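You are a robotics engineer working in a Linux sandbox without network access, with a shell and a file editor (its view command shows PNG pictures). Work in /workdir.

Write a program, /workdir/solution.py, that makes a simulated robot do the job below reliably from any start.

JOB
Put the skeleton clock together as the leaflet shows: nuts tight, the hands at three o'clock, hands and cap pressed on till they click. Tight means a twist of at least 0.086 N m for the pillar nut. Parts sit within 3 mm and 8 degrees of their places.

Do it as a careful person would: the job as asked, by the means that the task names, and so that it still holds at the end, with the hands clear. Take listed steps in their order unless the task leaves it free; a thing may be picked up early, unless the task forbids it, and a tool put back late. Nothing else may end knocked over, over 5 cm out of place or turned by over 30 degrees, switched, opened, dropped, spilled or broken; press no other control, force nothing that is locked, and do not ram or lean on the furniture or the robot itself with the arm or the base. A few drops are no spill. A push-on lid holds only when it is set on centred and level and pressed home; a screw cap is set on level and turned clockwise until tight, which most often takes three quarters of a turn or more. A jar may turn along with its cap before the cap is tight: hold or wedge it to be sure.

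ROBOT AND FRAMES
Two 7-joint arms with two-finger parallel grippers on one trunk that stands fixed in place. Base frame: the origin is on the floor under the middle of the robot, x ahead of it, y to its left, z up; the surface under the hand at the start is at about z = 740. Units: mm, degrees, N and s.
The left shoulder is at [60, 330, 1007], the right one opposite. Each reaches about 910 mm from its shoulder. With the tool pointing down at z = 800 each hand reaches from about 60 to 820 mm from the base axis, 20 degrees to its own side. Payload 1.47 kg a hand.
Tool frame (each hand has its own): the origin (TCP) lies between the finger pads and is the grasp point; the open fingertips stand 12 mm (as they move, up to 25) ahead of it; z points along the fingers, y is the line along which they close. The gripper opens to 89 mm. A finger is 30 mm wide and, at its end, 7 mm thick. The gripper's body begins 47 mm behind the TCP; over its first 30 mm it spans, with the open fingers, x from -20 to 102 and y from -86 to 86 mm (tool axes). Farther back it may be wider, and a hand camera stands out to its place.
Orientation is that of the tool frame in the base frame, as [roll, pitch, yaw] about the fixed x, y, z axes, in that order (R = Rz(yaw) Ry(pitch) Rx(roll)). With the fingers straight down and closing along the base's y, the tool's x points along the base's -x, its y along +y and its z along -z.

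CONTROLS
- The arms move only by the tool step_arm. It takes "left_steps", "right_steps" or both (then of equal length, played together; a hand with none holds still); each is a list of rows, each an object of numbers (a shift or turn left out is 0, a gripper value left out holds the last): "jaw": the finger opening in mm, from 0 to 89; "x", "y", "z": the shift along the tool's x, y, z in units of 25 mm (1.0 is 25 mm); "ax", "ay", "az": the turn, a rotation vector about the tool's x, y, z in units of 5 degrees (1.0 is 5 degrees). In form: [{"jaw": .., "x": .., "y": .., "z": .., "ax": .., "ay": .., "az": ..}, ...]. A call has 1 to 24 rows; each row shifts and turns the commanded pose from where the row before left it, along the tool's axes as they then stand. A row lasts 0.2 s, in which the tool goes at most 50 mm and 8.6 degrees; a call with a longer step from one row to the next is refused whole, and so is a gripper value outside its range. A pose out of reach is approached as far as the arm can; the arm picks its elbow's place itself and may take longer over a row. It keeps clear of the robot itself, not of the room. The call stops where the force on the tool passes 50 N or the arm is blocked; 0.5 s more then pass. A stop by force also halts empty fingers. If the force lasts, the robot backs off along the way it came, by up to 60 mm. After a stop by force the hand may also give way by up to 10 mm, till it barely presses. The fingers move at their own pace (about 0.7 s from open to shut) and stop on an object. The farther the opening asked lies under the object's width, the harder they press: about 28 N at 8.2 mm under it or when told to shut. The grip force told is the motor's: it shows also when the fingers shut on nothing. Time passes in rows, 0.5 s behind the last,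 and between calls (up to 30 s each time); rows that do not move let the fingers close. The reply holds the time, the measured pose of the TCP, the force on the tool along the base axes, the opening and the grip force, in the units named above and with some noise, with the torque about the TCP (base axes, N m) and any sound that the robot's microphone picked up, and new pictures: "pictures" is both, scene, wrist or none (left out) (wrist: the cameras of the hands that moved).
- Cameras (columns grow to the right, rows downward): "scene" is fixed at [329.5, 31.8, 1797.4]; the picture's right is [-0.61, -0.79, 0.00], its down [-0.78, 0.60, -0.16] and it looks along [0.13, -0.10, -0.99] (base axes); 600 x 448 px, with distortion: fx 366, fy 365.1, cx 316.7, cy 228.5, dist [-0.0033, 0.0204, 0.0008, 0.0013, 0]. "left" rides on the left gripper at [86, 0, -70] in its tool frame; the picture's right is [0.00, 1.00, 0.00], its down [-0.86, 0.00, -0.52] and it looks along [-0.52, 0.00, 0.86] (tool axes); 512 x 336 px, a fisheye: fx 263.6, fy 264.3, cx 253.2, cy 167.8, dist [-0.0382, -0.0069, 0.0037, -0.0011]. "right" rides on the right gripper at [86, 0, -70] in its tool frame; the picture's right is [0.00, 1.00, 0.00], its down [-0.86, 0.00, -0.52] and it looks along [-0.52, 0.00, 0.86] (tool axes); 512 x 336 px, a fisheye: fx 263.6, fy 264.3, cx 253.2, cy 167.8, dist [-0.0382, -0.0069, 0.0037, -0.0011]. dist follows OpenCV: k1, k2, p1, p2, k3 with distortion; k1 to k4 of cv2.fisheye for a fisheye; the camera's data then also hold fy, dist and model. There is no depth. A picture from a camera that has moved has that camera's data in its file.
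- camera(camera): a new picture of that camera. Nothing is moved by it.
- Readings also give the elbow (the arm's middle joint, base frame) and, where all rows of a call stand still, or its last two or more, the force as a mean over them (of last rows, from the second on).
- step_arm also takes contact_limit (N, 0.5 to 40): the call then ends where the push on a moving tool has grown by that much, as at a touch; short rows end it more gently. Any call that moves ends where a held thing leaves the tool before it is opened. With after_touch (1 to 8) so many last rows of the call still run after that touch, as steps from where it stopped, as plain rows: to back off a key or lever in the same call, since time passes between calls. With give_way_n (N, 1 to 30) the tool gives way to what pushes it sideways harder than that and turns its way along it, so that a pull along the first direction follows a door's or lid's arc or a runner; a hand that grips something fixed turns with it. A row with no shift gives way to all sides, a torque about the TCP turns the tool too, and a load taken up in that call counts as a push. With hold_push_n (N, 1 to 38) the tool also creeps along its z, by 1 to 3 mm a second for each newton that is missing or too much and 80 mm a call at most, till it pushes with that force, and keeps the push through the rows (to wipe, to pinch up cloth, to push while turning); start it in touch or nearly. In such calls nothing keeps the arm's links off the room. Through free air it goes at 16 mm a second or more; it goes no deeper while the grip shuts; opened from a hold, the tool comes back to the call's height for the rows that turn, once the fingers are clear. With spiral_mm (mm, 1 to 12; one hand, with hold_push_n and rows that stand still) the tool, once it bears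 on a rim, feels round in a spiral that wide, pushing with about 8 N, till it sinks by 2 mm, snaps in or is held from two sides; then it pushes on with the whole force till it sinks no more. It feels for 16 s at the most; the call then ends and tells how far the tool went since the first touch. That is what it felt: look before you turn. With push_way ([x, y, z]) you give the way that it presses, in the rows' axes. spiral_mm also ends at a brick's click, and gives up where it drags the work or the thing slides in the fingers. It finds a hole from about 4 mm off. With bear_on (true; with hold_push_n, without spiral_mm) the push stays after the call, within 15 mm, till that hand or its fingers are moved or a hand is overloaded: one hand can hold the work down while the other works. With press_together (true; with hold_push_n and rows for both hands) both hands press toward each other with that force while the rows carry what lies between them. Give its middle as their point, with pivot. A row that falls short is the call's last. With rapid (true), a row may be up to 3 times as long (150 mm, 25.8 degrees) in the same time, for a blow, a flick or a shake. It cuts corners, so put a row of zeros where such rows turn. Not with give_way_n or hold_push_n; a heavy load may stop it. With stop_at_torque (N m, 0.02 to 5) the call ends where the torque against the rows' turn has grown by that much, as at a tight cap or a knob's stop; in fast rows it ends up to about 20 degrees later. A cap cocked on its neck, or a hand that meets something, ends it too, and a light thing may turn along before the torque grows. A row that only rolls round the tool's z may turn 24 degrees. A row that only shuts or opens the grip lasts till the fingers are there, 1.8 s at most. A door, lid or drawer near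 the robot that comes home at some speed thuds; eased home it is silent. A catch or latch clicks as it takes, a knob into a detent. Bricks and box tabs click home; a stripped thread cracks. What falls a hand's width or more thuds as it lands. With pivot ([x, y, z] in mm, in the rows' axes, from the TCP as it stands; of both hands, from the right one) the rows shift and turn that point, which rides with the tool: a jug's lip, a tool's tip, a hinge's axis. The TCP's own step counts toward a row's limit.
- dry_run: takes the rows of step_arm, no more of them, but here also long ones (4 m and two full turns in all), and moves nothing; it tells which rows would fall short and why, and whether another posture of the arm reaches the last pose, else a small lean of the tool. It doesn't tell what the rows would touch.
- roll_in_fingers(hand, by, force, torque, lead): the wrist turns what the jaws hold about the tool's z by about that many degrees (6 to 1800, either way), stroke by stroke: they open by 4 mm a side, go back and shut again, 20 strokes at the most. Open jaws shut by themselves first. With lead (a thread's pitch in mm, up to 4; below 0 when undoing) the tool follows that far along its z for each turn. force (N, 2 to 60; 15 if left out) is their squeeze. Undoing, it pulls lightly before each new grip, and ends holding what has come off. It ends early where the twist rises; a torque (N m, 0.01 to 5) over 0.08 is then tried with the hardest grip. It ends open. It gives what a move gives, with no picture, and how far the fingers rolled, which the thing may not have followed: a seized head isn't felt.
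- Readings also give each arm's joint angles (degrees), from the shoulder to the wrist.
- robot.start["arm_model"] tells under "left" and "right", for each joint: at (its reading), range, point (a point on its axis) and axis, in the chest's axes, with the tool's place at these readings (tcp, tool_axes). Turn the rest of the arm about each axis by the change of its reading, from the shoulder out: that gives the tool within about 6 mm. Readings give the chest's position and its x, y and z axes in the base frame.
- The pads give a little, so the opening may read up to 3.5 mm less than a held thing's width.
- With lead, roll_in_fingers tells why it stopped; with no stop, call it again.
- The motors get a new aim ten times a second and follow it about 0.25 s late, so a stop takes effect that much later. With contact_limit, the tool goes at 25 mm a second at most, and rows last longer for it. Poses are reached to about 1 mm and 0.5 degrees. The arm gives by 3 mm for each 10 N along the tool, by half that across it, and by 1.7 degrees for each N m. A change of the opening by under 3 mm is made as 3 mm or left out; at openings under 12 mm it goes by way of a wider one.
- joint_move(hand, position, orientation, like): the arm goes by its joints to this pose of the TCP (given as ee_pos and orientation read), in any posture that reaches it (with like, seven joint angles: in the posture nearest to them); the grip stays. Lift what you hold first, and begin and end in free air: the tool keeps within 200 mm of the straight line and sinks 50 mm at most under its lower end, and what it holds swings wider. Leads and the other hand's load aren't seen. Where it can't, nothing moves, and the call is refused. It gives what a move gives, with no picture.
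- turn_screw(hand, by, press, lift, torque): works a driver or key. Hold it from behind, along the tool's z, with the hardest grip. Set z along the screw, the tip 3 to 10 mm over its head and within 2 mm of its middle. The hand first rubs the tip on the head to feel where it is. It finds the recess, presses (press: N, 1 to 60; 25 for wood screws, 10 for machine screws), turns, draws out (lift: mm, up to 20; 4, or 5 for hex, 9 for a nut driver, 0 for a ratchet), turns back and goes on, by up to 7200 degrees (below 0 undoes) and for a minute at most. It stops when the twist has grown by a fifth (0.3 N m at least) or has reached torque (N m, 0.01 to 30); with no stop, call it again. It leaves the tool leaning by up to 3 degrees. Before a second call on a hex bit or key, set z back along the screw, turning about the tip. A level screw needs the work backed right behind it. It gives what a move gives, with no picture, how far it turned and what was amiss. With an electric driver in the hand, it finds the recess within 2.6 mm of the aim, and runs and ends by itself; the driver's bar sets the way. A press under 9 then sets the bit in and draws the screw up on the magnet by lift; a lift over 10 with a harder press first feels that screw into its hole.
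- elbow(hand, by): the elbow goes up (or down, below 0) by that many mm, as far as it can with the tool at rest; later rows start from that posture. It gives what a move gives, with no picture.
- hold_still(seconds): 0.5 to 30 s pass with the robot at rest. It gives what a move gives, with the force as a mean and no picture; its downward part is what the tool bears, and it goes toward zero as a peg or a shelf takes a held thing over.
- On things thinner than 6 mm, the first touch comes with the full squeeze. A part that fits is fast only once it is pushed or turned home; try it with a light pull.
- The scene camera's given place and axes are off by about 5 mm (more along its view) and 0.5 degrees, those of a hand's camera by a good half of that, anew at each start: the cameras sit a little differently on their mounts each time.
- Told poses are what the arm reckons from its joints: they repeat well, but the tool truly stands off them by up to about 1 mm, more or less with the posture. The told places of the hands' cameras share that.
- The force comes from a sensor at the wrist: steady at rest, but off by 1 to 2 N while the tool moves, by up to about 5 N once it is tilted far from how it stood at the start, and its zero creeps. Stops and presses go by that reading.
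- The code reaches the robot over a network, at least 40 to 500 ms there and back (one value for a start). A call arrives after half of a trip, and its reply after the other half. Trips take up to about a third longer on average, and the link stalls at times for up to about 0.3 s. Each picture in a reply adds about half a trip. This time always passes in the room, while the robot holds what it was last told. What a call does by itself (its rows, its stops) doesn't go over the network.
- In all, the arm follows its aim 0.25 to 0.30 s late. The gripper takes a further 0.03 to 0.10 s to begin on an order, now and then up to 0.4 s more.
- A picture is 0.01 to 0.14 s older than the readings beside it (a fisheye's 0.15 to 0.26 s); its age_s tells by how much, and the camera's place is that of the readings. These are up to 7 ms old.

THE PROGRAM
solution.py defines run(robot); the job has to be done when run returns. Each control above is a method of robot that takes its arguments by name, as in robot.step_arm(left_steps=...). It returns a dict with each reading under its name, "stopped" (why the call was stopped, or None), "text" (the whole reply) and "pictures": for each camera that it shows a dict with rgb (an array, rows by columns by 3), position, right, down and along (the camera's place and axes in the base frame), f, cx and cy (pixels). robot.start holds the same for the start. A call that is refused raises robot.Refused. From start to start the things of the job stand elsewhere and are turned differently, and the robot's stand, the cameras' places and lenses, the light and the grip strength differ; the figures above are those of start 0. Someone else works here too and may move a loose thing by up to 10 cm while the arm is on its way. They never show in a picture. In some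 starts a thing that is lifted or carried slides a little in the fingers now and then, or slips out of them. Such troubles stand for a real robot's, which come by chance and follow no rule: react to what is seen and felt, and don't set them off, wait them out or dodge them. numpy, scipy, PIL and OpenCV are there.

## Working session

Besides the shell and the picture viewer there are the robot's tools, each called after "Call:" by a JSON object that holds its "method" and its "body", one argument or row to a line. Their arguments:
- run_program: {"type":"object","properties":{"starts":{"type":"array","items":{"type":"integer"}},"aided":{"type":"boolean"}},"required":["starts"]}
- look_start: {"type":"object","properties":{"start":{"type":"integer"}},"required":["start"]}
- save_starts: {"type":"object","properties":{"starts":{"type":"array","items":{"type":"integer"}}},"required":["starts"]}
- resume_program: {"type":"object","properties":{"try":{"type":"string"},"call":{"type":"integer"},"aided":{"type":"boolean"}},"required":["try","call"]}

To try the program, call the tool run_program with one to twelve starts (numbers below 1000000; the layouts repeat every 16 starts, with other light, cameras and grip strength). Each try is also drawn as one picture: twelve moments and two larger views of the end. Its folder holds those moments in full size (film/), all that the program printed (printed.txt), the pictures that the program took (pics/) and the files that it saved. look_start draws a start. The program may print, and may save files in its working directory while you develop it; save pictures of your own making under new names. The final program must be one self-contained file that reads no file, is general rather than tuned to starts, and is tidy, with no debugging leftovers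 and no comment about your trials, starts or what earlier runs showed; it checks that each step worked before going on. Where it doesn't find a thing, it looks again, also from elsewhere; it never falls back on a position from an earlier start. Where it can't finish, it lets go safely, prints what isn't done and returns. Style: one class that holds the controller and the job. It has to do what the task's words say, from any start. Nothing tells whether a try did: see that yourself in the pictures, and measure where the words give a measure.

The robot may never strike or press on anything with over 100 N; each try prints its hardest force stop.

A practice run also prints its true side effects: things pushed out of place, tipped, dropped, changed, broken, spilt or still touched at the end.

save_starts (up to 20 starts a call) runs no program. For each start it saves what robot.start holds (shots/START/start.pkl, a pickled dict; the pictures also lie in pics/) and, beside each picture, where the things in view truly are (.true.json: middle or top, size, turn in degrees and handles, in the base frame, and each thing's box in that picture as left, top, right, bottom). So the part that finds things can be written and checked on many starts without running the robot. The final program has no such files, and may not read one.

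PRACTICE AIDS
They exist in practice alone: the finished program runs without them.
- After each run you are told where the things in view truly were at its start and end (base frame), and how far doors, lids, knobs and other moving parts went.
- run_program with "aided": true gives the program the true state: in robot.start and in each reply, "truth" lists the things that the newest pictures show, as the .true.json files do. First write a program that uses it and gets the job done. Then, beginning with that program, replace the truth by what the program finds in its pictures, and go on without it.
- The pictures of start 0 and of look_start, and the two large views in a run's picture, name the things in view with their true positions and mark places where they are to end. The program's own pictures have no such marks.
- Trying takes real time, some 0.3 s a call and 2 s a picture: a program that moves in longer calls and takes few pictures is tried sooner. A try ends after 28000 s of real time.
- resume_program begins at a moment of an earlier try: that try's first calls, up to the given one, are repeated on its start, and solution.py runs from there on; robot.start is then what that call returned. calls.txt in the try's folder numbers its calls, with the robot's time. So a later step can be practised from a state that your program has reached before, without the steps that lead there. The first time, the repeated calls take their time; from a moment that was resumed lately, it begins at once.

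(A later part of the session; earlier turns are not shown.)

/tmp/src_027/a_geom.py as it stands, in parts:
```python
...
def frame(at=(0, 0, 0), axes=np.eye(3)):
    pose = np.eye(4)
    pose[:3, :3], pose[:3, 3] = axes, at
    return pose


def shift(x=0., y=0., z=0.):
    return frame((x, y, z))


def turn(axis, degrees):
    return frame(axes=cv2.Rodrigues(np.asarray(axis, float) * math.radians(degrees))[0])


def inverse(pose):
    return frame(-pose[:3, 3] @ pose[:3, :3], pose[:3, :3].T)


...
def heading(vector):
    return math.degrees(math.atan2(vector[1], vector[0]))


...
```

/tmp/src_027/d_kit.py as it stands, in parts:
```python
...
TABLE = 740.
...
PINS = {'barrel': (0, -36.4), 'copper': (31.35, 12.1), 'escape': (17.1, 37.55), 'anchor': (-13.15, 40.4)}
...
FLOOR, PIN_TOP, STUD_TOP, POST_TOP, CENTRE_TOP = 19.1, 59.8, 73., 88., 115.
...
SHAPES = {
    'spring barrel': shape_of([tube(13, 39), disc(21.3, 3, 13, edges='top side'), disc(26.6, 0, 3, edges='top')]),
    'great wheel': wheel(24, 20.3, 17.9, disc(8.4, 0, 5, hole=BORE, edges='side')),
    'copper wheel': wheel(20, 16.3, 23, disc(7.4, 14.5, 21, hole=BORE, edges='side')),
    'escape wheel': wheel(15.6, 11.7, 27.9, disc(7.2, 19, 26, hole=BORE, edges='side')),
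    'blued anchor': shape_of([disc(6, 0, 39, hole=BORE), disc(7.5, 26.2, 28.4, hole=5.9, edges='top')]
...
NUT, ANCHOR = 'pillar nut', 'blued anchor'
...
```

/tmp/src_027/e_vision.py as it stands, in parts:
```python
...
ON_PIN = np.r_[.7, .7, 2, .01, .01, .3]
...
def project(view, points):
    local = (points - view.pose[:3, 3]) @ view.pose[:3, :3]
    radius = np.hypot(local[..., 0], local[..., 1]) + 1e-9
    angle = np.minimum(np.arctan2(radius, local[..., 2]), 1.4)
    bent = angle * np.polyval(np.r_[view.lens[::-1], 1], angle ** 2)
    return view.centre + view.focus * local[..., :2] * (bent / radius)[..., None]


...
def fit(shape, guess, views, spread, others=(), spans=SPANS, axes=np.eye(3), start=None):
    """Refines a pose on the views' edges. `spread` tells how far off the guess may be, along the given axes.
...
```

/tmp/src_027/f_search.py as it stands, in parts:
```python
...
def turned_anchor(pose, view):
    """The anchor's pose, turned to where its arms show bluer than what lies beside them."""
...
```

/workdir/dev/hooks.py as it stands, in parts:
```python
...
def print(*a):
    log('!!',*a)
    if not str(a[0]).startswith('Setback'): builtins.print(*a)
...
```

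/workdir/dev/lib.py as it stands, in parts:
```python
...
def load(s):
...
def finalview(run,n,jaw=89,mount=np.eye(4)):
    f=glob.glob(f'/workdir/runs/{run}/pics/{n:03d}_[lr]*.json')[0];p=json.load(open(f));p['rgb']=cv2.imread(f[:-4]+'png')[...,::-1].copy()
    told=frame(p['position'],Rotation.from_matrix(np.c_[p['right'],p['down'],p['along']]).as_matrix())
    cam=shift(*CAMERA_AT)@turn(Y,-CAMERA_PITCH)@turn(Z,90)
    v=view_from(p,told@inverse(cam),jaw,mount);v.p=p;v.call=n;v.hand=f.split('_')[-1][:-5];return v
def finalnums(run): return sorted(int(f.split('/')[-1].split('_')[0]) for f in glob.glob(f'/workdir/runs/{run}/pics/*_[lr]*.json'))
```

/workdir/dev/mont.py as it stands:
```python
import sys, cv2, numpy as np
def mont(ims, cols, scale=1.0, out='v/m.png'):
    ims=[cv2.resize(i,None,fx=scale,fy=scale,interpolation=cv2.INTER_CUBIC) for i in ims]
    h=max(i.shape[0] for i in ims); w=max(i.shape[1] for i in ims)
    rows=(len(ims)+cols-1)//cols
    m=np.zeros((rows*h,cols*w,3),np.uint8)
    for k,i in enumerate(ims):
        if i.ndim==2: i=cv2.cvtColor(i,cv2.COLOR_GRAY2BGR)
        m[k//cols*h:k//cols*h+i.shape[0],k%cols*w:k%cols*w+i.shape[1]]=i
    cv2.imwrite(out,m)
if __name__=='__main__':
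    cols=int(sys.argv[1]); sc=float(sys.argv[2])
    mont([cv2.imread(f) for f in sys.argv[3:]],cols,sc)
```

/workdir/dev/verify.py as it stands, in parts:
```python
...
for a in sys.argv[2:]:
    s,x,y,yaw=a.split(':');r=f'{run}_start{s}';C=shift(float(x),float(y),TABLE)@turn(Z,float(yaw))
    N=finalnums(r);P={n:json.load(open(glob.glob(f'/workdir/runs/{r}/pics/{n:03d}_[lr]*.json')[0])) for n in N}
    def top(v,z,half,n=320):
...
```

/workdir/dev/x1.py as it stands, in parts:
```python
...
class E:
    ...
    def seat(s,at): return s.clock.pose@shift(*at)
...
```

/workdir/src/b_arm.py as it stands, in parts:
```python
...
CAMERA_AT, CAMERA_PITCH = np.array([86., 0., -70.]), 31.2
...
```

View /workdir/v/028_nuts.png

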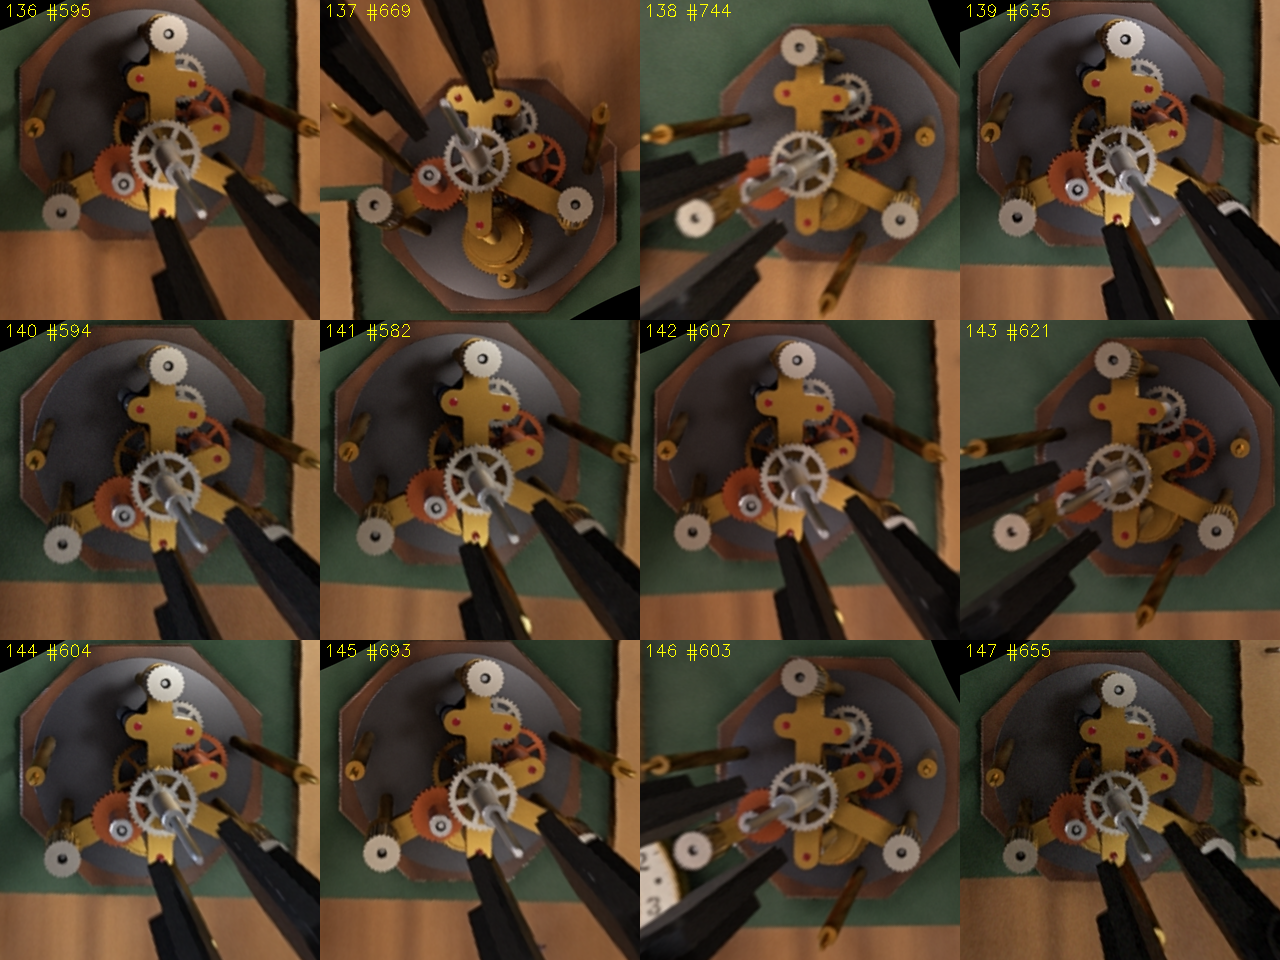

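View /workdir/v/028_end.png

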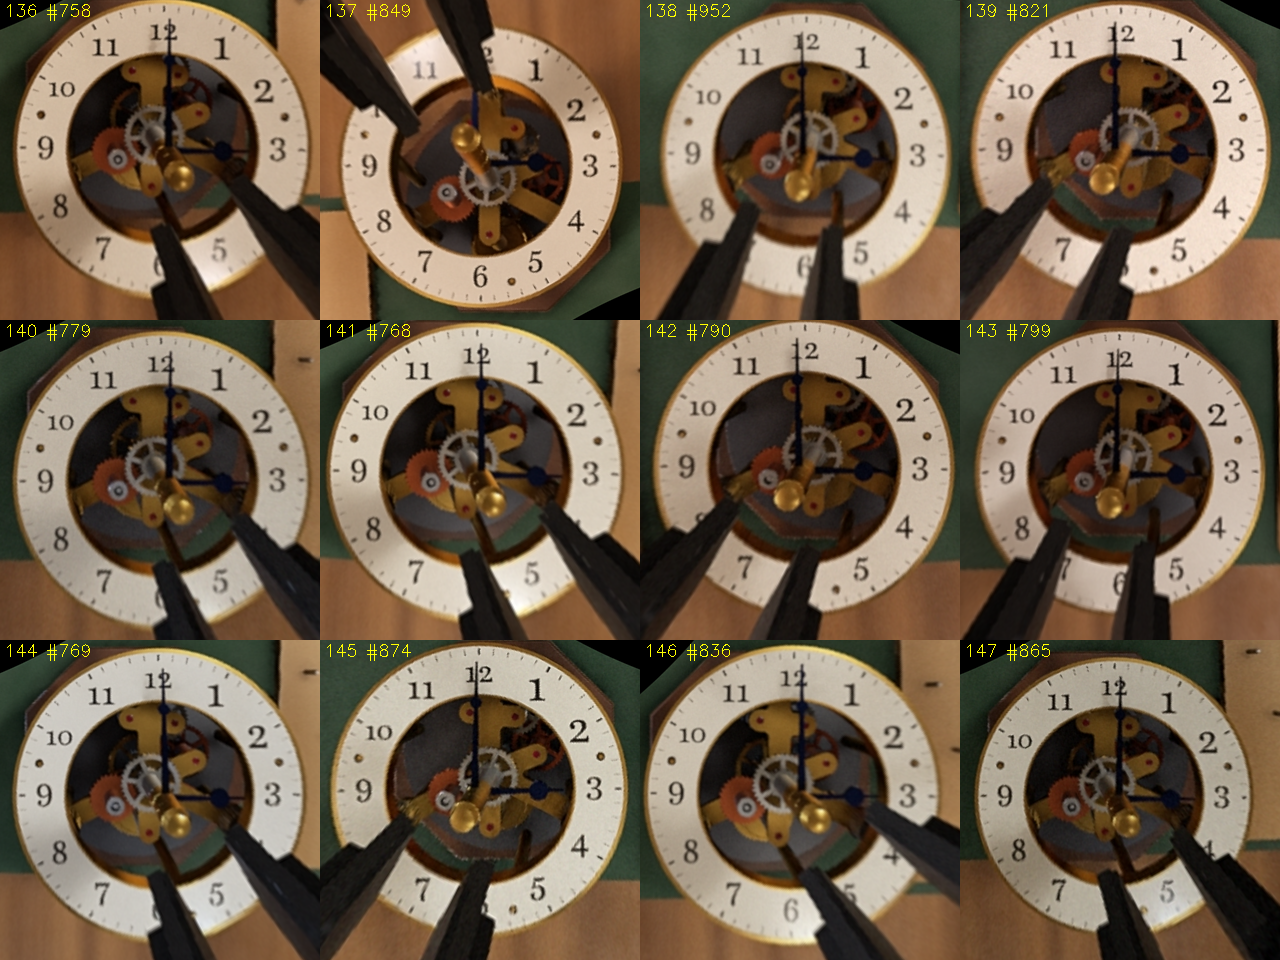

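```bash
cd /workdir/dev && cat > verify_anchor.py <<'E'
# verify_anchor.py RUN start:x:y:yaw ... : the anchor's last close view before the plate goes on
from lib import *
run=sys.argv[1];A=[]
for a in sys.argv[2:]:
    s,x,y,yaw=a.split(':');r=f'{run}_start{s}';C=shift(float(x),float(y),TABLE)@turn(Z,float(yaw));seat=C@shift(*PINS['anchor'],FLOOR)
    N=finalnums(r);K=[]
    for n in N:
        p=json.load(open(glob.glob(f'/workdir/runs/{r}/pics/{n:03d}_[lr]*.json')[0]))
        R=np.c_[p['right'],p['down'],p['along']];T=frame(p['position'],Rotation.from_matrix(R).as_matrix())@inverse(shift(*CAMERA_AT)@turn(Y,-CAMERA_PITCH)@turn(Z,90))
        if np.linalg.norm((T-seat)[:2,3])<4 and T[2,3]<900: K.append(n)
    v=finalview(r,K[-1],20);f=max((fit(SHAPES[ANCHOR],seat@turn(Z,w),[v],ON_PIN,()) for w in range(-24,25,4)),key=merit_of)
    pose=turned_anchor(frame(f.pose[:3,3],seat[:3,:3]),v);sk=heading((inverse(seat)@pose)[:,0])
    g=np.linspace(-30,30,320);P=pose[:3,3]+28*Z+g[None,:,None]*C[:3,0]-g[:,None,None]*C[:3,1]
    im=cv2.remap(v.p['rgb'][...,::-1].copy(),project(v,P).astype(np.float32),None,cv2.INTER_CUBIC);im=(255*(im/255.)**.6).astype(np.uint8)
    for q in((11.4,14),(11.4,-14)): cv2.circle(im,(int(160+q[0]*320/60),int(160-q[1]*320/60)),4,(0,255,0),1)
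    cv2.putText(im,f'{s} #{K[-1]} {sk:.1f}',(4,16),0,.55,(0,255,255),1);A.append(im);print(s,K,round(sk,1))
mont(A,4,1,f'/workdir/v/{run}_anchor.png')
E
export OMP_NUM_THREADS=1; python verify_anchor.py 028 144:582:1:-89 145:590:51:-89 141:595:9:-86 142:598:58:-93
```

```text
144 [320, 328, 335] -2.0
145 [401, 409, 416] 3.0
141 [316, 323, 330] -0.5
142 [322, 329, 337] 0.5
```

View /workdir/v/028_anchor.png

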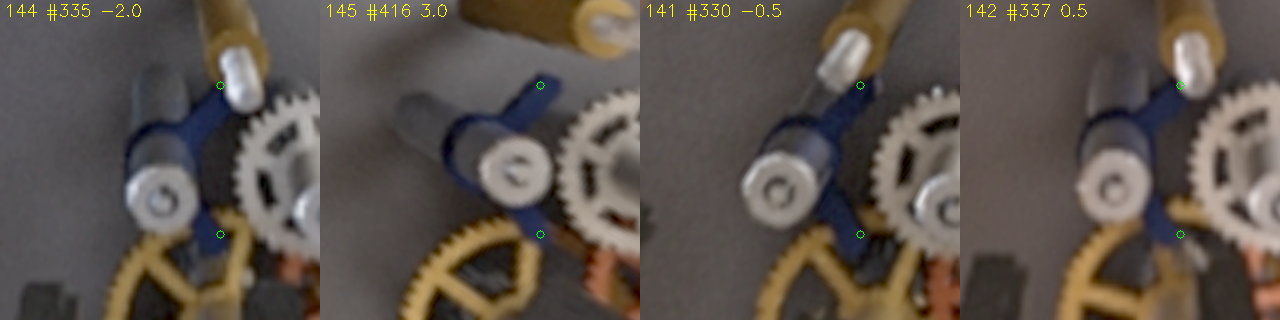

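```bash
cd /workdir && cmp solution.py /tmp/final_028.py
```

```text
(no output)
```

Call:
{"method": "run_program", "body": {
  "starts": [148,149,150,151,152,153,154,155,156,157,158,159]
}}

```text
start 148: the program ran to its end; ended at 2100 s after 757 calls; force stops 0; side effects: none; picture: runs/029_start148/film.png
truly, at the start (base frame, mm): clock back middle [570.0, 50.0, 797.0], turned -90.0 degrees; spring barrel middle [742.0, 64.0, 764.0], turned -16.0 degrees; great wheel middle [411.0, -249.0, 759.0], turned 167.0 degrees; copper wheel middle [784.0, -229.0, 759.0], turned -99.0 degrees; escape wheel middle [403.0, 117.0, 759.0], turned 145.0 degrees; blued anchor middle [366.0, -118.0, 759.0], turned 11.0 degrees; front plate middle [677.0, 257.0, 760.0], turned -90.0 degrees; small wheel middle [619.0, -220.0, 755.0], turned -170.0 degrees; hour wheel middle [582.0, -291.0, 752.0], turned -57.0 degrees; enamel dial middle [516.0, 256.0, 756.0], turned -90.0 degrees; pillar nut middle [541.0, -122.0, 753.0], turned 176.0 degrees; pillar nut middle [548.0, -155.0, 753.0], turned 90.0 degrees; pillar nut middle [560.0, -225.0, 753.0], turned -2.0 degrees; hour hand middle [352.0, -19.0, 744.0], turned -175.0 degrees; minute hand middle [734.0, 71.0, 744.0], turned 4.0 degrees; centre cap middle [397.0, -179.0, 747.0], turned 139.0 degrees
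truly, at the end (base frame, mm): clock back middle [570.0, 51.0, 797.0], turned -89.0 degrees; spring barrel middle [535.0, 50.0, 779.0], turned -39.0 degrees; great wheel middle [571.0, 51.0, 778.0], turned -161.0 degrees; copper wheel middle [582.0, 20.0, 778.0], turned -1.0 degrees; escape wheel middle [608.0, 35.0, 778.0], turned 105.0 degrees; blued anchor middle [609.0, 60.0, 778.0], turned -90.0 degrees; front plate middle [588.0, 51.0, 808.0], turned -89.0 degrees; small wheel middle [558.0, 75.0, 811.0], turned -74.0 degrees; hour wheel middle [570.0, 51.0, 816.0], turned -38.0 degrees; enamel dial middle [570.0, 51.0, 824.0], turned -90.0 degrees; pillar nut middle [636.0, 52.0, 809.0], turned -149.0 degrees; pillar nut middle [543.0, -6.0, 809.0], turned 25.0 degrees; pillar nut middle [542.0, 106.0, 809.0], turned 77.0 degrees; hour hand middle [570.0, 30.0, 834.0], turned -90.0 degrees; minute hand middle [604.0, 52.0, 843.0], turned -89.0 degrees; centre cap middle [570.0, 51.0, 854.0], turned 141.0 degrees
The clock is put together.

start 149: the program ran to its end; ended at 2344 s after 1039 calls; force stops 0; side effects: none; picture: runs/029_start149/film.png
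truly, at the start (base frame, mm): clock back middle [690.0, 50.0, 797.0], turned -90.0 degrees; spring barrel middle [840.0, 129.0, 760.0], turned 123.0 degrees; great wheel middle [839.0, -79.0, 767.0], turned -72.0 degrees; copper wheel middle [478.0, -119.0, 759.0], turned 7.0 degrees; escape wheel middle [526.0, -38.0, 759.0], turned 144.0 degrees; blued anchor middle [477.0, -232.0, 759.0], turned 168.0 degrees; front plate middle [775.0, 286.0, 760.0], turned -81.0 degrees; small wheel middle [775.0, -323.0, 747.0], turned 165.0 degrees; hour wheel middle [847.0, -291.0, 752.0], turned -172.0 degrees; enamel dial middle [616.0, 260.0, 756.0], turned -81.0 degrees; pillar nut middle [702.0, -58.0, 750.0], turned 3.0 degrees; pillar nut middle [651.0, -160.0, 753.0], turned -91.0 degrees; pillar nut middle [662.0, -299.0, 746.0], turned 114.0 degrees; hour hand middle [635.0, -83.0, 752.0], turned -21.0 degrees; minute hand middle [840.0, 19.0, 744.0], turned 15.0 degrees; centre cap middle [700.0, -310.0, 747.0], turned 144.0 degrees
truly, at the end (base frame, mm): clock back middle [651.0, 64.0, 797.0], turned -89.0 degrees; spring barrel middle [616.0, 64.0, 779.0], turned 125.0 degrees; great wheel middle [652.0, 64.0, 778.0], turned -67.0 degrees; copper wheel middle [663.0, 33.0, 778.0], turned -5.0 degrees; escape wheel middle [689.0, 48.0, 778.0], turned -155.0 degrees; blued anchor middle [690.0, 74.0, 778.0], turned -91.0 degrees; front plate middle [669.0, 65.0, 808.0], turned -89.0 degrees; small wheel middle [639.0, 88.0, 811.0], turned -88.0 degrees; hour wheel middle [652.0, 64.0, 816.0], turned -160.0 degrees; enamel dial middle [652.0, 65.0, 824.0], turned -89.0 degrees; pillar nut middle [623.0, 120.0, 809.0], turned 82.0 degrees; pillar nut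 middle [624.0, 8.0, 809.0], turned 164.0 degrees; hour hand middle [652.0, 43.0, 834.0], turned -89.0 degrees; minute hand middle [685.0, 65.0, 843.0], turned -88.0 degrees; centre cap middle [651.0, 64.0, 854.0], turned -176.0 degrees
Setback: the spring barrel slipped out of the fingers
Setback: the nut is upside down
The clock is put together.

start 150: the program ran to its end; ended at 2786 s after 1047 calls; force stops 0; side effects: none; picture: runs/029_start150/film.png
truly, at the start (base frame, mm): clock back middle [667.0, 146.0, 797.0], turned 91.0 degrees; spring barrel middle [768.0, -263.0, 760.0], turned 136.0 degrees; great wheel middle [834.0, 210.0, 759.0], turned -134.0 degrees; copper wheel middle [517.0, -144.0, 759.0], turned -17.0 degrees; escape wheel middle [693.0, -130.0, 767.0], turned -84.0 degrees; blued anchor middle [564.0, -120.0, 747.0], turned -170.0 degrees; front plate middle [772.0, 446.0, 755.0], turned -16.0 degrees; small wheel middle [866.0, 74.0, 747.0], turned 99.0 degrees; hour wheel middle [471.0, 50.0, 752.0], turned -57.0 degrees; enamel dial middle [586.0, 390.0, 756.0], turned -99.0 degrees; pillar nut middle [704.0, 21.0, 753.0], turned -1.0 degrees; pillar nut middle [674.0, -76.0, 753.0], turned -33.0 degrees; pillar nut middle [676.0, -198.0, 746.0], turned -26.0 degrees; hour hand middle [575.0, -47.0, 746.0], turned -86.0 degrees; minute hand middle [804.0, 103.0, 744.0], turned -3.0 degrees; centre cap middle [446.0, -58.0, 747.0], turned -49.0 degrees
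truly, at the end (base frame, mm): clock back middle [667.0, 146.0, 797.0], turned 92.0 degrees; spring barrel middle [703.0, 147.0, 779.0], turned -124.0 degrees; great wheel middle [666.0, 146.0, 778.0], turned -140.0 degrees; copper wheel middle [654.0, 177.0, 778.0], turned -30.0 degrees; escape wheel middle [629.0, 162.0, 778.0], turned -8.0 degrees; blued anchor middle [628.0, 136.0, 778.0], turned 94.0 degrees; front plate middle [649.0, 145.0, 808.0], turned 91.0 degrees; small wheel middle [680.0, 122.0, 811.0], turned 38.0 degrees; hour wheel middle [667.0, 146.0, 816.0], turned -86.0 degrees; enamel dial middle [667.0, 146.0, 824.0], turned 92.0 degrees; pillar nut middle [601.0, 144.0, 809.0], turned -17.0 degrees; pillar nut middle [693.0, 203.0, 809.0], turned 77.0 degrees; hour hand middle [665.0, 166.0, 834.0], turned 93.0 degrees; minute hand middle [633.0, 145.0, 843.0], turned 92.0 degrees; centre cap middle [667.0, 146.0, 854.0], turned -18.0 degrees; dial rest middle [653.0, 379.0, 746.0], turned -99.0 degrees
Setback: the hour hand has moved
Setback: there is no way to grip the hour hand
Setback: there is no way to grip the hour hand
The clock is put together.

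start 151: the program ran to its end; ended at 2106 s after 763 calls; force stops 0; side effects: none; picture: runs/029_start151/film.png
truly, at the start (base frame, mm): clock back middle [590.0, 50.0, 797.0], turned -90.0 degrees; spring barrel middle [892.0, -231.0, 760.0], turned 178.0 degrees; great wheel middle [383.0, -68.0, 759.0], turned 107.0 degrees; copper wheel middle [597.0, -300.0, 759.0], turned -150.0 degrees; escape wheel middle [762.0, -25.0, 759.0], turned -99.0 degrees; blued anchor middle [389.0, -180.0, 759.0], turned -62.0 degrees; front plate middle [734.0, 258.0, 760.0], turned -90.0 degrees; small wheel middle [444.0, 164.0, 747.0], turned 104.0 degrees; hour wheel middle [618.0, -221.0, 760.0], turned 52.0 degrees; enamel dial middle [572.0, 258.0, 756.0], turned -90.0 degrees; pillar nut middle [583.0, -69.0, 751.0], turned -135.0 degrees; pillar nut middle [582.0, -138.0, 753.0], turned 118.0 degrees; pillar nut middle [548.0, -210.0, 753.0], turned 90.0 degrees; hour hand middle [387.0, 35.0, 744.0], turned 47.0 degrees; minute hand middle [738.0, 40.0, 744.0], turned 5.0 degrees; centre cap middle [384.0, -225.0, 747.0], turned -80.0 degrees
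truly, at the end (base frame, mm): clock back middle [590.0, 50.0, 797.0], turned -89.0 degrees; spring barrel middle [554.0, 50.0, 779.0], turned -170.0 degrees; great wheel middle [590.0, 50.0, 778.0], turned 110.0 degrees; copper wheel middle [603.0, 19.0, 778.0], turned -45.0 degrees; escape wheel middle [627.0, 34.0, 778.0], turned -104.0 degrees; blued anchor middle [629.0, 59.0, 778.0], turned -91.0 degrees; front plate middle [608.0, 51.0, 808.0], turned -89.0 degrees; small wheel middle [578.0, 74.0, 811.0], turned 75.0 degrees; hour wheel middle [590.0, 50.0, 816.0], turned 64.0 degrees; enamel dial middle [589.0, 50.0, 824.0], turned -89.0 degrees; hour hand middle [591.0, 29.0, 834.0], turned -88.0 degrees; minute hand middle [624.0, 51.0, 843.0], turned -89.0 degrees; centre cap middle [590.0, 50.0, 854.0], turned -65.0 degrees; dial rest middle [640.0, 258.0, 746.0], turned -90.0 degrees; peg block middle [618.0, -155.0, 750.0], turned -90.0 degrees
The clock is put together.

start 152: the program ran to its end; ended at 1873 s after 702 calls; force stops 0; side effects: none; picture: runs/029_start152/film.png
truly, at the start (base frame, mm): clock back middle [564.0, -51.0, 797.0], turned -91.0 degrees; spring barrel middle [662.0, -391.0, 760.0], turned 70.0 degrees; great wheel middle [418.0, -133.0, 759.0], turned -131.0 degrees; copper wheel middle [689.0, -71.0, 756.0], turned 137.0 degrees; escape wheel middle [699.0, 67.0, 759.0], turned 125.0 degrees; blued anchor middle [408.0, -229.0, 759.0], turned 114.0 degrees; front plate middle [693.0, 182.0, 760.0], turned -89.0 degrees; small wheel middle [347.0, -182.0, 747.0], turned 36.0 degrees; hour wheel middle [816.0, -350.0, 752.0], turned 120.0 degrees; enamel dial middle [532.0, 180.0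, 756.0], turned -89.0 degrees; pillar nut middle [626.0, -195.0, 753.0], turned 40.0 degrees; pillar nut middle [551.0, -238.0, 753.0], turned 5.0 degrees; pillar nut middle [589.0, -365.0, 746.0], turned -156.0 degrees; hour hand middle [503.0, -221.0, 752.0], turned -90.0 degrees; minute hand middle [715.0, -89.0, 744.0], turned 6.0 degrees; centre cap middle [423.0, -278.0, 747.0], turned 38.0 degrees
truly, at the end (base frame, mm): clock back middle [564.0, -52.0, 797.0], turned -91.0 degrees; spring barrel middle [528.0, -51.0, 779.0], turned 101.0 degrees; great wheel middle [564.0, -52.0, 778.0], turned -110.0 degrees; copper wheel middle [575.0, -83.0, 778.0], turned 113.0 degrees; escape wheel middle [600.0, -69.0, 778.0], turned 153.0 degrees; blued anchor middle [603.0, -44.0, 778.0], turned -90.0 degrees; front plate middle [582.0, -53.0, 808.0], turned -91.0 degrees; small wheel middle [552.0, -28.0, 811.0], turned 110.0 degrees; hour wheel middle [563.0, -52.0, 816.0], turned 166.0 degrees; enamel dial middle [564.0, -52.0, 824.0], turned -91.0 degrees; pillar nut middle [537.0, 4.0, 809.0], turned 114.0 degrees; pillar nut middle [630.0, -53.0, 809.0], turned -22.0 degrees; pillar nut middle [535.0, -108.0, 809.0], turned -109.0 degrees; hour hand middle [563.0, -73.0, 834.0], turned -91.0 degrees; minute hand middle [597.0, -52.0, 843.0], turned -91.0 degrees; centre cap middle [564.0, -52.0, 854.0], turned 52.0 degrees
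The clock is put together.

start 153: the program ran to its end; ended at 2291 s after 927 calls; force stops 0; side effects: none; picture: runs/029_start153/film.png
truly, at the start (base frame, mm): clock back middle [541.0, -50.0, 797.0], turned 88.0 degrees; spring barrel middle [717.0, -69.0, 760.0], turned -14.0 degrees; great wheel middle [797.0, -193.0, 767.0], turned 75.0 degrees; copper wheel middle [779.0, -395.0, 759.0], turned 74.0 degrees; escape wheel middle [475.0, -322.0, 759.0], turned 179.0 degrees; blued anchor middle [799.0, -138.0, 748.0], turned 1.0 degrees; front plate middle [700.0, 193.0, 760.0], turned -94.0 degrees; small wheel middle [682.0, 66.0, 747.0], turned -33.0 degrees; hour wheel middle [706.0, -368.0, 752.0], turned -98.0 degrees; enamel dial middle [539.0, 204.0, 756.0], turned -94.0 degrees; pillar nut middle [622.0, -177.0, 753.0], turned 140.0 degrees; pillar nut middle [610.0, -228.0, 753.0], turned -126.0 degrees; pillar nut middle [593.0, -325.0, 753.0], turned -29.0 degrees; hour hand middle [454.0, -225.0, 744.0], turned -109.0 degrees; minute hand middle [798.0, -72.0, 744.0], turned -12.0 degrees; centre cap middle [526.0, -377.0, 747.0], turned -28.0 degrees
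truly, at the end (base frame, mm): clock back middle [540.0, -50.0, 797.0], turned 87.0 degrees; spring barrel middle [576.0, -52.0, 779.0], turned -48.0 degrees; great wheel middle [540.0, -50.0, 778.0], turned 98.0 degrees; copper wheel middle [530.0, -19.0, 778.0], turned -162.0 degrees; escape wheel middle [504.0, -31.0, 778.0], turned -169.0 degrees; blued anchor middle [501.0, -57.0, 778.0], turned 88.0 degrees; front plate middle [523.0, -49.0, 808.0], turned 87.0 degrees; small wheel middle [551.0, -74.0, 811.0], turned -78.0 degrees; hour wheel middle [540.0, -50.0, 816.0], turned -76.0 degrees; enamel dial middle [540.0, -50.0, 824.0], turned 87.0 degrees; pillar nut middle [565.0, -108.0, 809.0], turned -153.0 degrees; pillar nut middle [571.0, 4.0, 809.0], turned -86.0 degrees; pillar nut middle [474.0, -47.0, 809.0], turned -57.0 degrees; hour hand middle [541.0, -30.0, 834.0], turned 87.0 degrees; minute hand middle [507.0, -49.0, 843.0], turned 87.0 degrees; centre cap middle [540.0, -50.0, 854.0], turned 0.0 degrees
Setback: the great wheel slipped out of the fingers
Setback: the fingers did not get hold of the blued anchor
Setback: the blued anchor slipped out of the fingers
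The clock is put together.

start 154: the program ran to its end; ended at 2394 s after 1064 calls; force stops 0; side effects: none; picture: runs/029_start154/film.png
truly, at the start (base frame, mm): clock back middle [622.0, 158.0, 797.0], turned -87.0 degrees; spring barrel middle [712.0, -225.0, 760.0], turned 87.0 degrees; great wheel middle [767.0, 156.0, 759.0], turned 80.0 degrees; copper wheel middle [543.0, -29.0, 767.0], turned -106.0 degrees; escape wheel middle [750.0, -159.0, 759.0], turned 95.0 degrees; blued anchor middle [812.0, -197.0, 759.0], turned -78.0 degrees; front plate middle [720.0, 418.0, 760.0], turned -80.0 degrees; small wheel middle [539.0, -89.0, 755.0], turned -63.0 degrees; hour wheel middle [693.0, -64.0, 760.0], turned 97.0 degrees; enamel dial middle [561.0, 391.0, 756.0], turned -80.0 degrees; pillar nut middle [610.0, 37.0, 750.0], turned 1.0 degrees; pillar nut middle [606.0, -25.0, 753.0], turned -7.0 degrees; pillar nut middle [490.0, -116.0, 746.0], turned 168.0 degrees; hour hand middle [471.0, 43.0, 744.0], turned -15.0 degrees; minute hand middle [787.0, 133.0, 744.0], turned -3.0 degrees; centre cap middle [565.0, -151.0, 747.0], turned -5.0 degrees
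truly, at the end (base frame, mm): clock back middle [622.0, 158.0, 797.0], turned -87.0 degrees; spring barrel middle [586.0, 156.0, 779.0], turned 139.0 degrees; great wheel middle [621.0, 158.0, 778.0], turned 116.0 degrees; copper wheel middle [636.0, 128.0, 778.0], turned -139.0 degrees; escape wheel middle [660.0, 143.0, 778.0], turned -160.0 degrees; blued anchor middle [660.0, 169.0, 778.0], turned -89.0 degrees; front plate middle [640.0, 160.0, 808.0], turned -87.0 degrees; small wheel middle [609.0, 181.0, 811.0], turned -74.0 degrees; hour wheel middle [622.0, 158.0, 816.0], turned 60.0 degrees; enamel dial middle [622.0, 158.0, 824.0], turned -87.0 degrees; pillar nut middle [590.0, 212.0, 809.0], turned -150.0 degrees; pillar nut middle [597.0, 101.0, 809.0], turned -87.0 degrees; hour hand middle [623.0, 138.0, 834.0], turned -87.0 degrees; minute hand middle [655.0, 161.0, 843.0], turned -85.0 degrees; centre cap middle [622.0, 158.0, 854.0], turned -16.0 degrees; dial rest middle [628.0, 402.0, 746.0], turned -80.0 degrees
Setback: the great wheel slipped out of the fingers
Setback: the escape wheel slipped out of the fingers
Setback: the blued anchor has shifted in the fingers
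Setback: the nut is upside down
The clock is put together.

start 155: the program ran to its end; ended at 2317 s after 928 calls; force stops 0; side effects: none; picture: runs/029_start155/film.png
truly, at the start (base frame, mm): clock back middle [590.0, 100.0, 797.0], turned -90.0 degrees; spring barrel middle [661.0, -253.0, 760.0], turned 11.0 degrees; great wheel middle [397.0, -26.0, 759.0], turned 138.0 degrees; copper wheel middle [716.0, -75.0, 767.0], turned 164.0 degrees; escape wheel middle [788.0, -149.0, 759.0], turned 1.0 degrees; blued anchor middle [752.0, 7.0, 759.0], turned 139.0 degrees; front plate middle [727.0, 307.0, 760.0], turned -91.0 degrees; small wheel middle [814.0, -215.0, 747.0], turned 47.0 degrees; hour wheel middle [649.0, -109.0, 760.0], turned -22.0 degrees; enamel dial middle [565.0, 311.0, 756.0], turned -91.0 degrees; pillar nut middle [548.0, -50.0, 753.0], turned 90.0 degrees; pillar nut middle [548.0, -105.0, 753.0], turned 90.0 degrees; pillar nut middle [460.0, -219.0, 746.0], turned -61.0 degrees; hour hand middle [495.0, -46.0, 752.0], turned -56.0 degrees; minute hand middle [742.0, 86.0, 744.0], turned 50.0 degrees; centre cap middle [388.0, -110.0, 747.0], turned 146.0 degrees
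truly, at the end (base frame, mm): clock back middle [590.0, 100.0, 797.0], turned -90.0 degrees; spring barrel middle [554.0, 100.0, 779.0], turned 30.0 degrees; great wheel middle [590.0, 101.0, 778.0], turned 140.0 degrees; copper wheel middle [601.0, 69.0, 778.0], turned -104.0 degrees; escape wheel middle [627.0, 84.0, 778.0], turned 12.0 degrees; blued anchor middle [628.0, 110.0, 778.0], turned -92.0 degrees; front plate middle [608.0, 100.0, 808.0], turned -90.0 degrees; small wheel middle [578.0, 124.0, 811.0], turned 136.0 degrees; hour wheel middle [589.0, 100.0, 816.0], turned -18.0 degrees; enamel dial middle [590.0, 100.0, 824.0], turned -90.0 degrees; pillar nut middle [561.0, 156.0, 809.0], turned 55.0 degrees; pillar nut middle [562.0, 44.0, 809.0], turned 21.0 degrees; hour hand middle [589.0, 80.0, 834.0], turned -91.0 degrees; minute hand middle [623.0, 101.0, 843.0], turned -89.0 degrees; centre cap middle [590.0, 100.0, 854.0], turned 177.0 degrees; dial rest middle [633.0, 310.0, 746.0], turned -91.0 degrees
Setback: the hour hand has moved
Setback: the hour hand has moved
The clock is put together.

start 156: the program ran to its end; ended at 1924 s after 819 calls; force stops 0; side effects: none; picture: runs/029_start156/film.png
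truly, at the start (base frame, mm): clock back middle [585.0, 39.0, 797.0], turned -90.0 degrees; spring barrel middle [529.0, -206.0, 767.0], turned 14.0 degrees; great wheel middle [866.0, -209.0, 759.0], turned -34.0 degrees; copper wheel middle [716.0, -263.0, 756.0], turned -178.0 degrees; escape wheel middle [548.0, -328.0, 759.0], turned 102.0 degrees; blued anchor middle [629.0, -364.0, 759.0], turned -92.0 degrees; front plate middle [632.0, 307.0, 760.0], turned -88.0 degrees; small wheel middle [393.0, -145.0, 747.0], turned -147.0 degrees; hour wheel middle [690.0, -314.0, 752.0], turned 161.0 degrees; enamel dial middle [471.0, 302.0, 756.0], turned -88.0 degrees; pillar nut middle [632.0, -102.0, 753.0], turned 106.0 degrees; pillar nut middle [582.0, -124.0, 753.0], turned -12.0 degrees; pillar nut middle [598.0, -225.0, 753.0], turned -41.0 degrees; hour hand middle [476.0, -94.0, 752.0], turned 140.0 degrees; minute hand middle [741.0, 6.0, 744.0], turned 149.0 degrees; centre cap middle [406.0, -202.0, 747.0], turned -178.0 degrees
truly, at the end (base frame, mm): clock back middle [585.0, 39.0, 797.0], turned -89.0 degrees; spring barrel middle [549.0, 38.0, 779.0], turned 31.0 degrees; great wheel middle [585.0, 39.0, 778.0], turned 8.0 degrees; copper wheel middle [598.0, 8.0, 778.0], turned 10.0 degrees; escape wheel middle [623.0, 23.0, 778.0], turned 124.0 degrees; blued anchor middle [624.0, 49.0, 778.0], turned -92.0 degrees; front plate middle [603.0, 40.0, 808.0], turned -88.0 degrees; small wheel middle [572.0, 63.0, 811.0], turned -71.0 degrees; hour wheel middle [585.0, 39.0, 816.0], turned -140.0 degrees; enamel dial middle [585.0, 39.0, 824.0], turned -89.0 degrees; pillar nut middle [556.0, 94.0, 809.0], turned -166.0 degrees; pillar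 nut middle [651.0, 41.0, 809.0], turned 14.0 degrees; pillar nut middle [559.0, -18.0, 809.0], turned -1.0 degrees; hour hand middle [586.0, 18.0, 834.0], turned -89.0 degrees; minute hand middle [619.0, 39.0, 843.0], turned -90.0 degrees; centre cap middle [585.0, 39.0, 854.0], turned -162.0 degrees
Setback: the hour wheel slipped out of the fingers
Setback: the centre cap slipped out of the fingers
Setback: there is no way to grip the centre cap
The clock is put together.

start 157: the program ran to its end; ended at 1956 s after 714 calls; force stops 0; side effects: none; picture: runs/029_start157/film.png
truly, at the start (base frame, mm): clock back middle [596.0, 10.0, 797.0], turned -87.0 degrees; spring barrel middle [309.0, -222.0, 760.0], turned 9.0 degrees; great wheel middle [785.0, -260.0, 759.0], turned 104.0 degrees; copper wheel middle [783.0, -338.0, 759.0], turned -58.0 degrees; escape wheel middle [730.0, -117.0, 759.0], turned -100.0 degrees; blued anchor middle [342.0, -112.0, 759.0], turned 85.0 degrees; front plate middle [680.0, 259.0, 760.0], turned -78.0 degrees; small wheel middle [418.0, -230.0, 747.0], turned -177.0 degrees; hour wheel middle [373.0, -30.0, 752.0], turned -34.0 degrees; enamel dial middle [522.0, 226.0, 756.0], turned -78.0 degrees; pillar nut middle [589.0, -183.0, 753.0], turned -117.0 degrees; pillar nut middle [548.0, -205.0, 753.0], turned 90.0 degrees; pillar nut middle [599.0, -374.0, 746.0], turned 119.0 degrees; hour hand middle [508.0, -200.0, 752.0], turned -104.0 degrees; minute hand middle [741.0, -42.0, 744.0], turned -3.0 degrees; centre cap middle [634.0, -305.0, 747.0], turned -158.0 degrees
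truly, at the end (base frame, mm): clock back middle [595.0, 9.0, 797.0], turned -87.0 degrees; spring barrel middle [559.0, 8.0, 779.0], turned 14.0 degrees; great wheel middle [596.0, 10.0, 778.0], turned 151.0 degrees; copper wheel middle [609.0, -21.0, 778.0], turned -92.0 degrees; escape wheel middle [633.0, -5.0, 778.0], turned -95.0 degrees; front plate middle [613.0, 11.0, 808.0], turned -87.0 degrees; small wheel middle [582.0, 33.0, 811.0], turned -85.0 degrees; hour wheel middle [595.0, 9.0, 816.0], turned -45.0 degrees; enamel dial middle [596.0, 10.0, 824.0], turned -87.0 degrees; pillar nut middle [571.0, -48.0, 809.0], turned -72.0 degrees; pillar nut middle [661.0, 13.0, 809.0], turned 79.0 degrees; pillar nut middle [564.0, 64.0, 809.0], turned -139.0 degrees; hour hand middle [596.0, -11.0, 834.0], turned -87.0 degrees; minute hand middle [629.0, 12.0, 843.0], turned -86.0 degrees; centre cap middle [595.0, 9.0, 854.0], turned -124.0 degrees; dial rest middle [588.0, 240.0, 746.0], turned -78.0 degrees
The clock is put together.

start 158: the program ran to its end; ended at 1887 s after 758 calls; force stops 0; side effects: none; picture: runs/029_start158/film.png
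truly, at the start (base frame, mm): clock back middle [598.0, 58.0, 797.0], turned -93.0 degrees; spring barrel middle [636.0, -319.0, 760.0], turned -82.0 degrees; great wheel middle [815.0, -210.0, 759.0], turned -30.0 degrees; copper wheel middle [753.0, -35.0, 759.0], turned 73.0 degrees; escape wheel middle [392.0, 73.0, 759.0], turned 90.0 degrees; blued anchor middle [566.0, -310.0, 759.0], turned -81.0 degrees; front plate middle [709.0, 274.0, 760.0], turned -89.0 degrees; small wheel middle [606.0, -167.0, 755.0], turned 71.0 degrees; hour wheel middle [695.0, -200.0, 760.0], turned 77.0 degrees; enamel dial middle [547.0, 273.0, 756.0], turned -89.0 degrees; pillar nut middle [548.0, -100.0, 753.0], turned 90.0 degrees; pillar nut middle [548.0, -155.0, 753.0], turned 90.0 degrees; pillar nut middle [436.0, -296.0, 746.0], turned -41.0 degrees; hour hand middle [423.0, -84.0, 744.0], turned 148.0 degrees; minute hand middle [757.0, 92.0, 744.0], turned -15.0 degrees; centre cap middle [348.0, -93.0, 747.0], turned -163.0 degrees
truly, at the end (base frame, mm): clock back middle [598.0, 58.0, 797.0], turned -93.0 degrees; spring barrel middle [563.0, 60.0, 779.0], turned -55.0 degrees; great wheel middle [598.0, 58.0, 778.0], turned 4.0 degrees; copper wheel middle [608.0, 27.0, 778.0], turned 155.0 degrees; escape wheel middle [634.0, 40.0, 778.0], turned 58.0 degrees; blued anchor middle [638.0, 65.0, 778.0], turned -93.0 degrees; front plate middle [616.0, 57.0, 808.0], turned -92.0 degrees; small wheel middle [587.0, 83.0, 811.0], turned 129.0 degrees; hour wheel middle [598.0, 58.0, 816.0], turned 90.0 degrees; enamel dial middle [599.0, 58.0, 824.0], turned -93.0 degrees; pillar nut middle [567.0, 3.0, 809.0], turned 7.0 degrees; pillar nut middle [573.0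, 115.0, 809.0], turned 66.0 degrees; hour hand middle [597.0, 37.0, 834.0], turned -93.0 degrees; minute hand middle [632.0, 57.0, 843.0], turned -92.0 degrees; centre cap middle [598.0, 58.0, 854.0], turned -134.0 degrees; dial rest middle [615.0, 273.0, 746.0], turned -90.0 degrees
The clock is put together.

start 159: the program ran to its end; ended at 1812 s after 777 calls; force stops 0; side effects: none; picture: runs/029_start159/film.png
truly, at the start (base frame, mm): clock back middle [602.0, 103.0, 797.0], turned -90.0 degrees; spring barrel middle [617.0, -44.0, 767.0], turned -91.0 degrees; great wheel middle [720.0, -262.0, 759.0], turned 124.0 degrees; copper wheel middle [327.0, 6.0, 759.0], turned -162.0 degrees; escape wheel middle [763.0, -115.0, 755.0], turned -71.0 degrees; blued anchor middle [749.0, 68.0, 759.0], turned -47.0 degrees; front plate middle [771.0, 424.0, 753.0], turned -92.0 degrees; small wheel middle [447.0, 200.0, 747.0], turned 130.0 degrees; hour wheel middle [408.0, 125.0, 752.0], turned -170.0 degrees; enamel dial middle [558.0, 376.0, 756.0], turned -102.0 degrees; pillar nut middle [548.0, -50.0, 753.0], turned 90.0 degrees; pillar nut middle [610.0, -118.0, 753.0], turned -45.0 degrees; pillar nut middle [531.0, -222.0, 746.0], turned -67.0 degrees; hour hand middle [530.0, -99.0, 752.0], turned -87.0 degrees; minute hand middle [777.0, -44.0, 744.0], turned 171.0 degrees; centre cap middle [415.0, -117.0, 747.0], turned -67.0 degrees
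truly, at the end (base frame, mm): clock back middle [601.0, 104.0, 797.0], turned -89.0 degrees; spring barrel middle [566.0, 104.0, 779.0], turned -84.0 degrees; great wheel middle [601.0, 105.0, 778.0], turned 169.0 degrees; copper wheel middle [613.0, 74.0, 778.0], turned -113.0 degrees; escape wheel middle [639.0, 88.0, 778.0], turned -46.0 degrees; blued anchor middle [640.0, 114.0, 778.0], turned -89.0 degrees; front plate middle [619.0, 105.0, 808.0], turned -89.0 degrees; small wheel middle [589.0, 129.0, 811.0], turned 87.0 degrees; hour wheel middle [601.0, 104.0, 816.0], turned 160.0 degrees; enamel dial middle [601.0, 104.0, 824.0], turned -89.0 degrees; pillar nut middle [574.0, 48.0, 809.0], turned 66.0 degrees; pillar nut middle [572.0, 160.0, 809.0], turned -20.0 degrees; hour hand middle [601.0, 84.0, 834.0], turned -90.0 degrees; minute hand middle [635.0, 104.0, 843.0], turned -90.0 degrees; centre cap middle [601.0, 104.0, 854.0], turned -52.0 degrees; dial rest middle [624.0, 361.0, 746.0], turned -102.0 degrees
The clock is put together.
```

```bash
cd /workdir && cmp solution.py /tmp/final_028.py && echo same; cd dev; export OMP_NUM_THREADS=1; python verify.py 029 148:570:51:-89 149:651:64:-89 150:667:146:92 151:590:50:-89 152:564:-52:-91 153:540:-50:87 154:622:158:-87 155:590:100:-90 156:585:39:-89 157:595:9:-87 158:598:58:-93 159:601:104:-89; python verify_anchor.py 029 157:595:9:-87 158:598:58:-93; cd ..; for s in $(seq 148 159); do echo $s $(grep -c roll_in runs/029_start$s/calls.txt); done; cat runs/028_start*/printed.txt runs/029_start*/printed.txt | sed 's/the [a-z]* [a-z]* slipped/X slipped/' | sort | uniq -c
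```

```text
same
157 [318, 325, 333] 2.0
158 [340, 348, 355, 362] 0.5
148 9
149 9
150 9
151 9
152 9
153 9
154 9
155 9
156 9
157 9
158 9
159 11
      7 Setback: X slipped out of the fingers
      1 Setback: the blued anchor has shifted in the fingers
      1 Setback: the fingers did not get hold of the blued anchor
      1 Setback: the fingers did not get hold of the centre cap
      1 Setback: the fingers did not get hold of the spring barrel
      3 Setback: the hour hand has moved
      1 Setback: the hour wheel has shifted in the fingers
      3 Setback: the nut is upside down
      1 Setback: there is no way to grip the centre cap
      2 Setback: there is no way to grip the hour hand
     24 The clock is put together.
```

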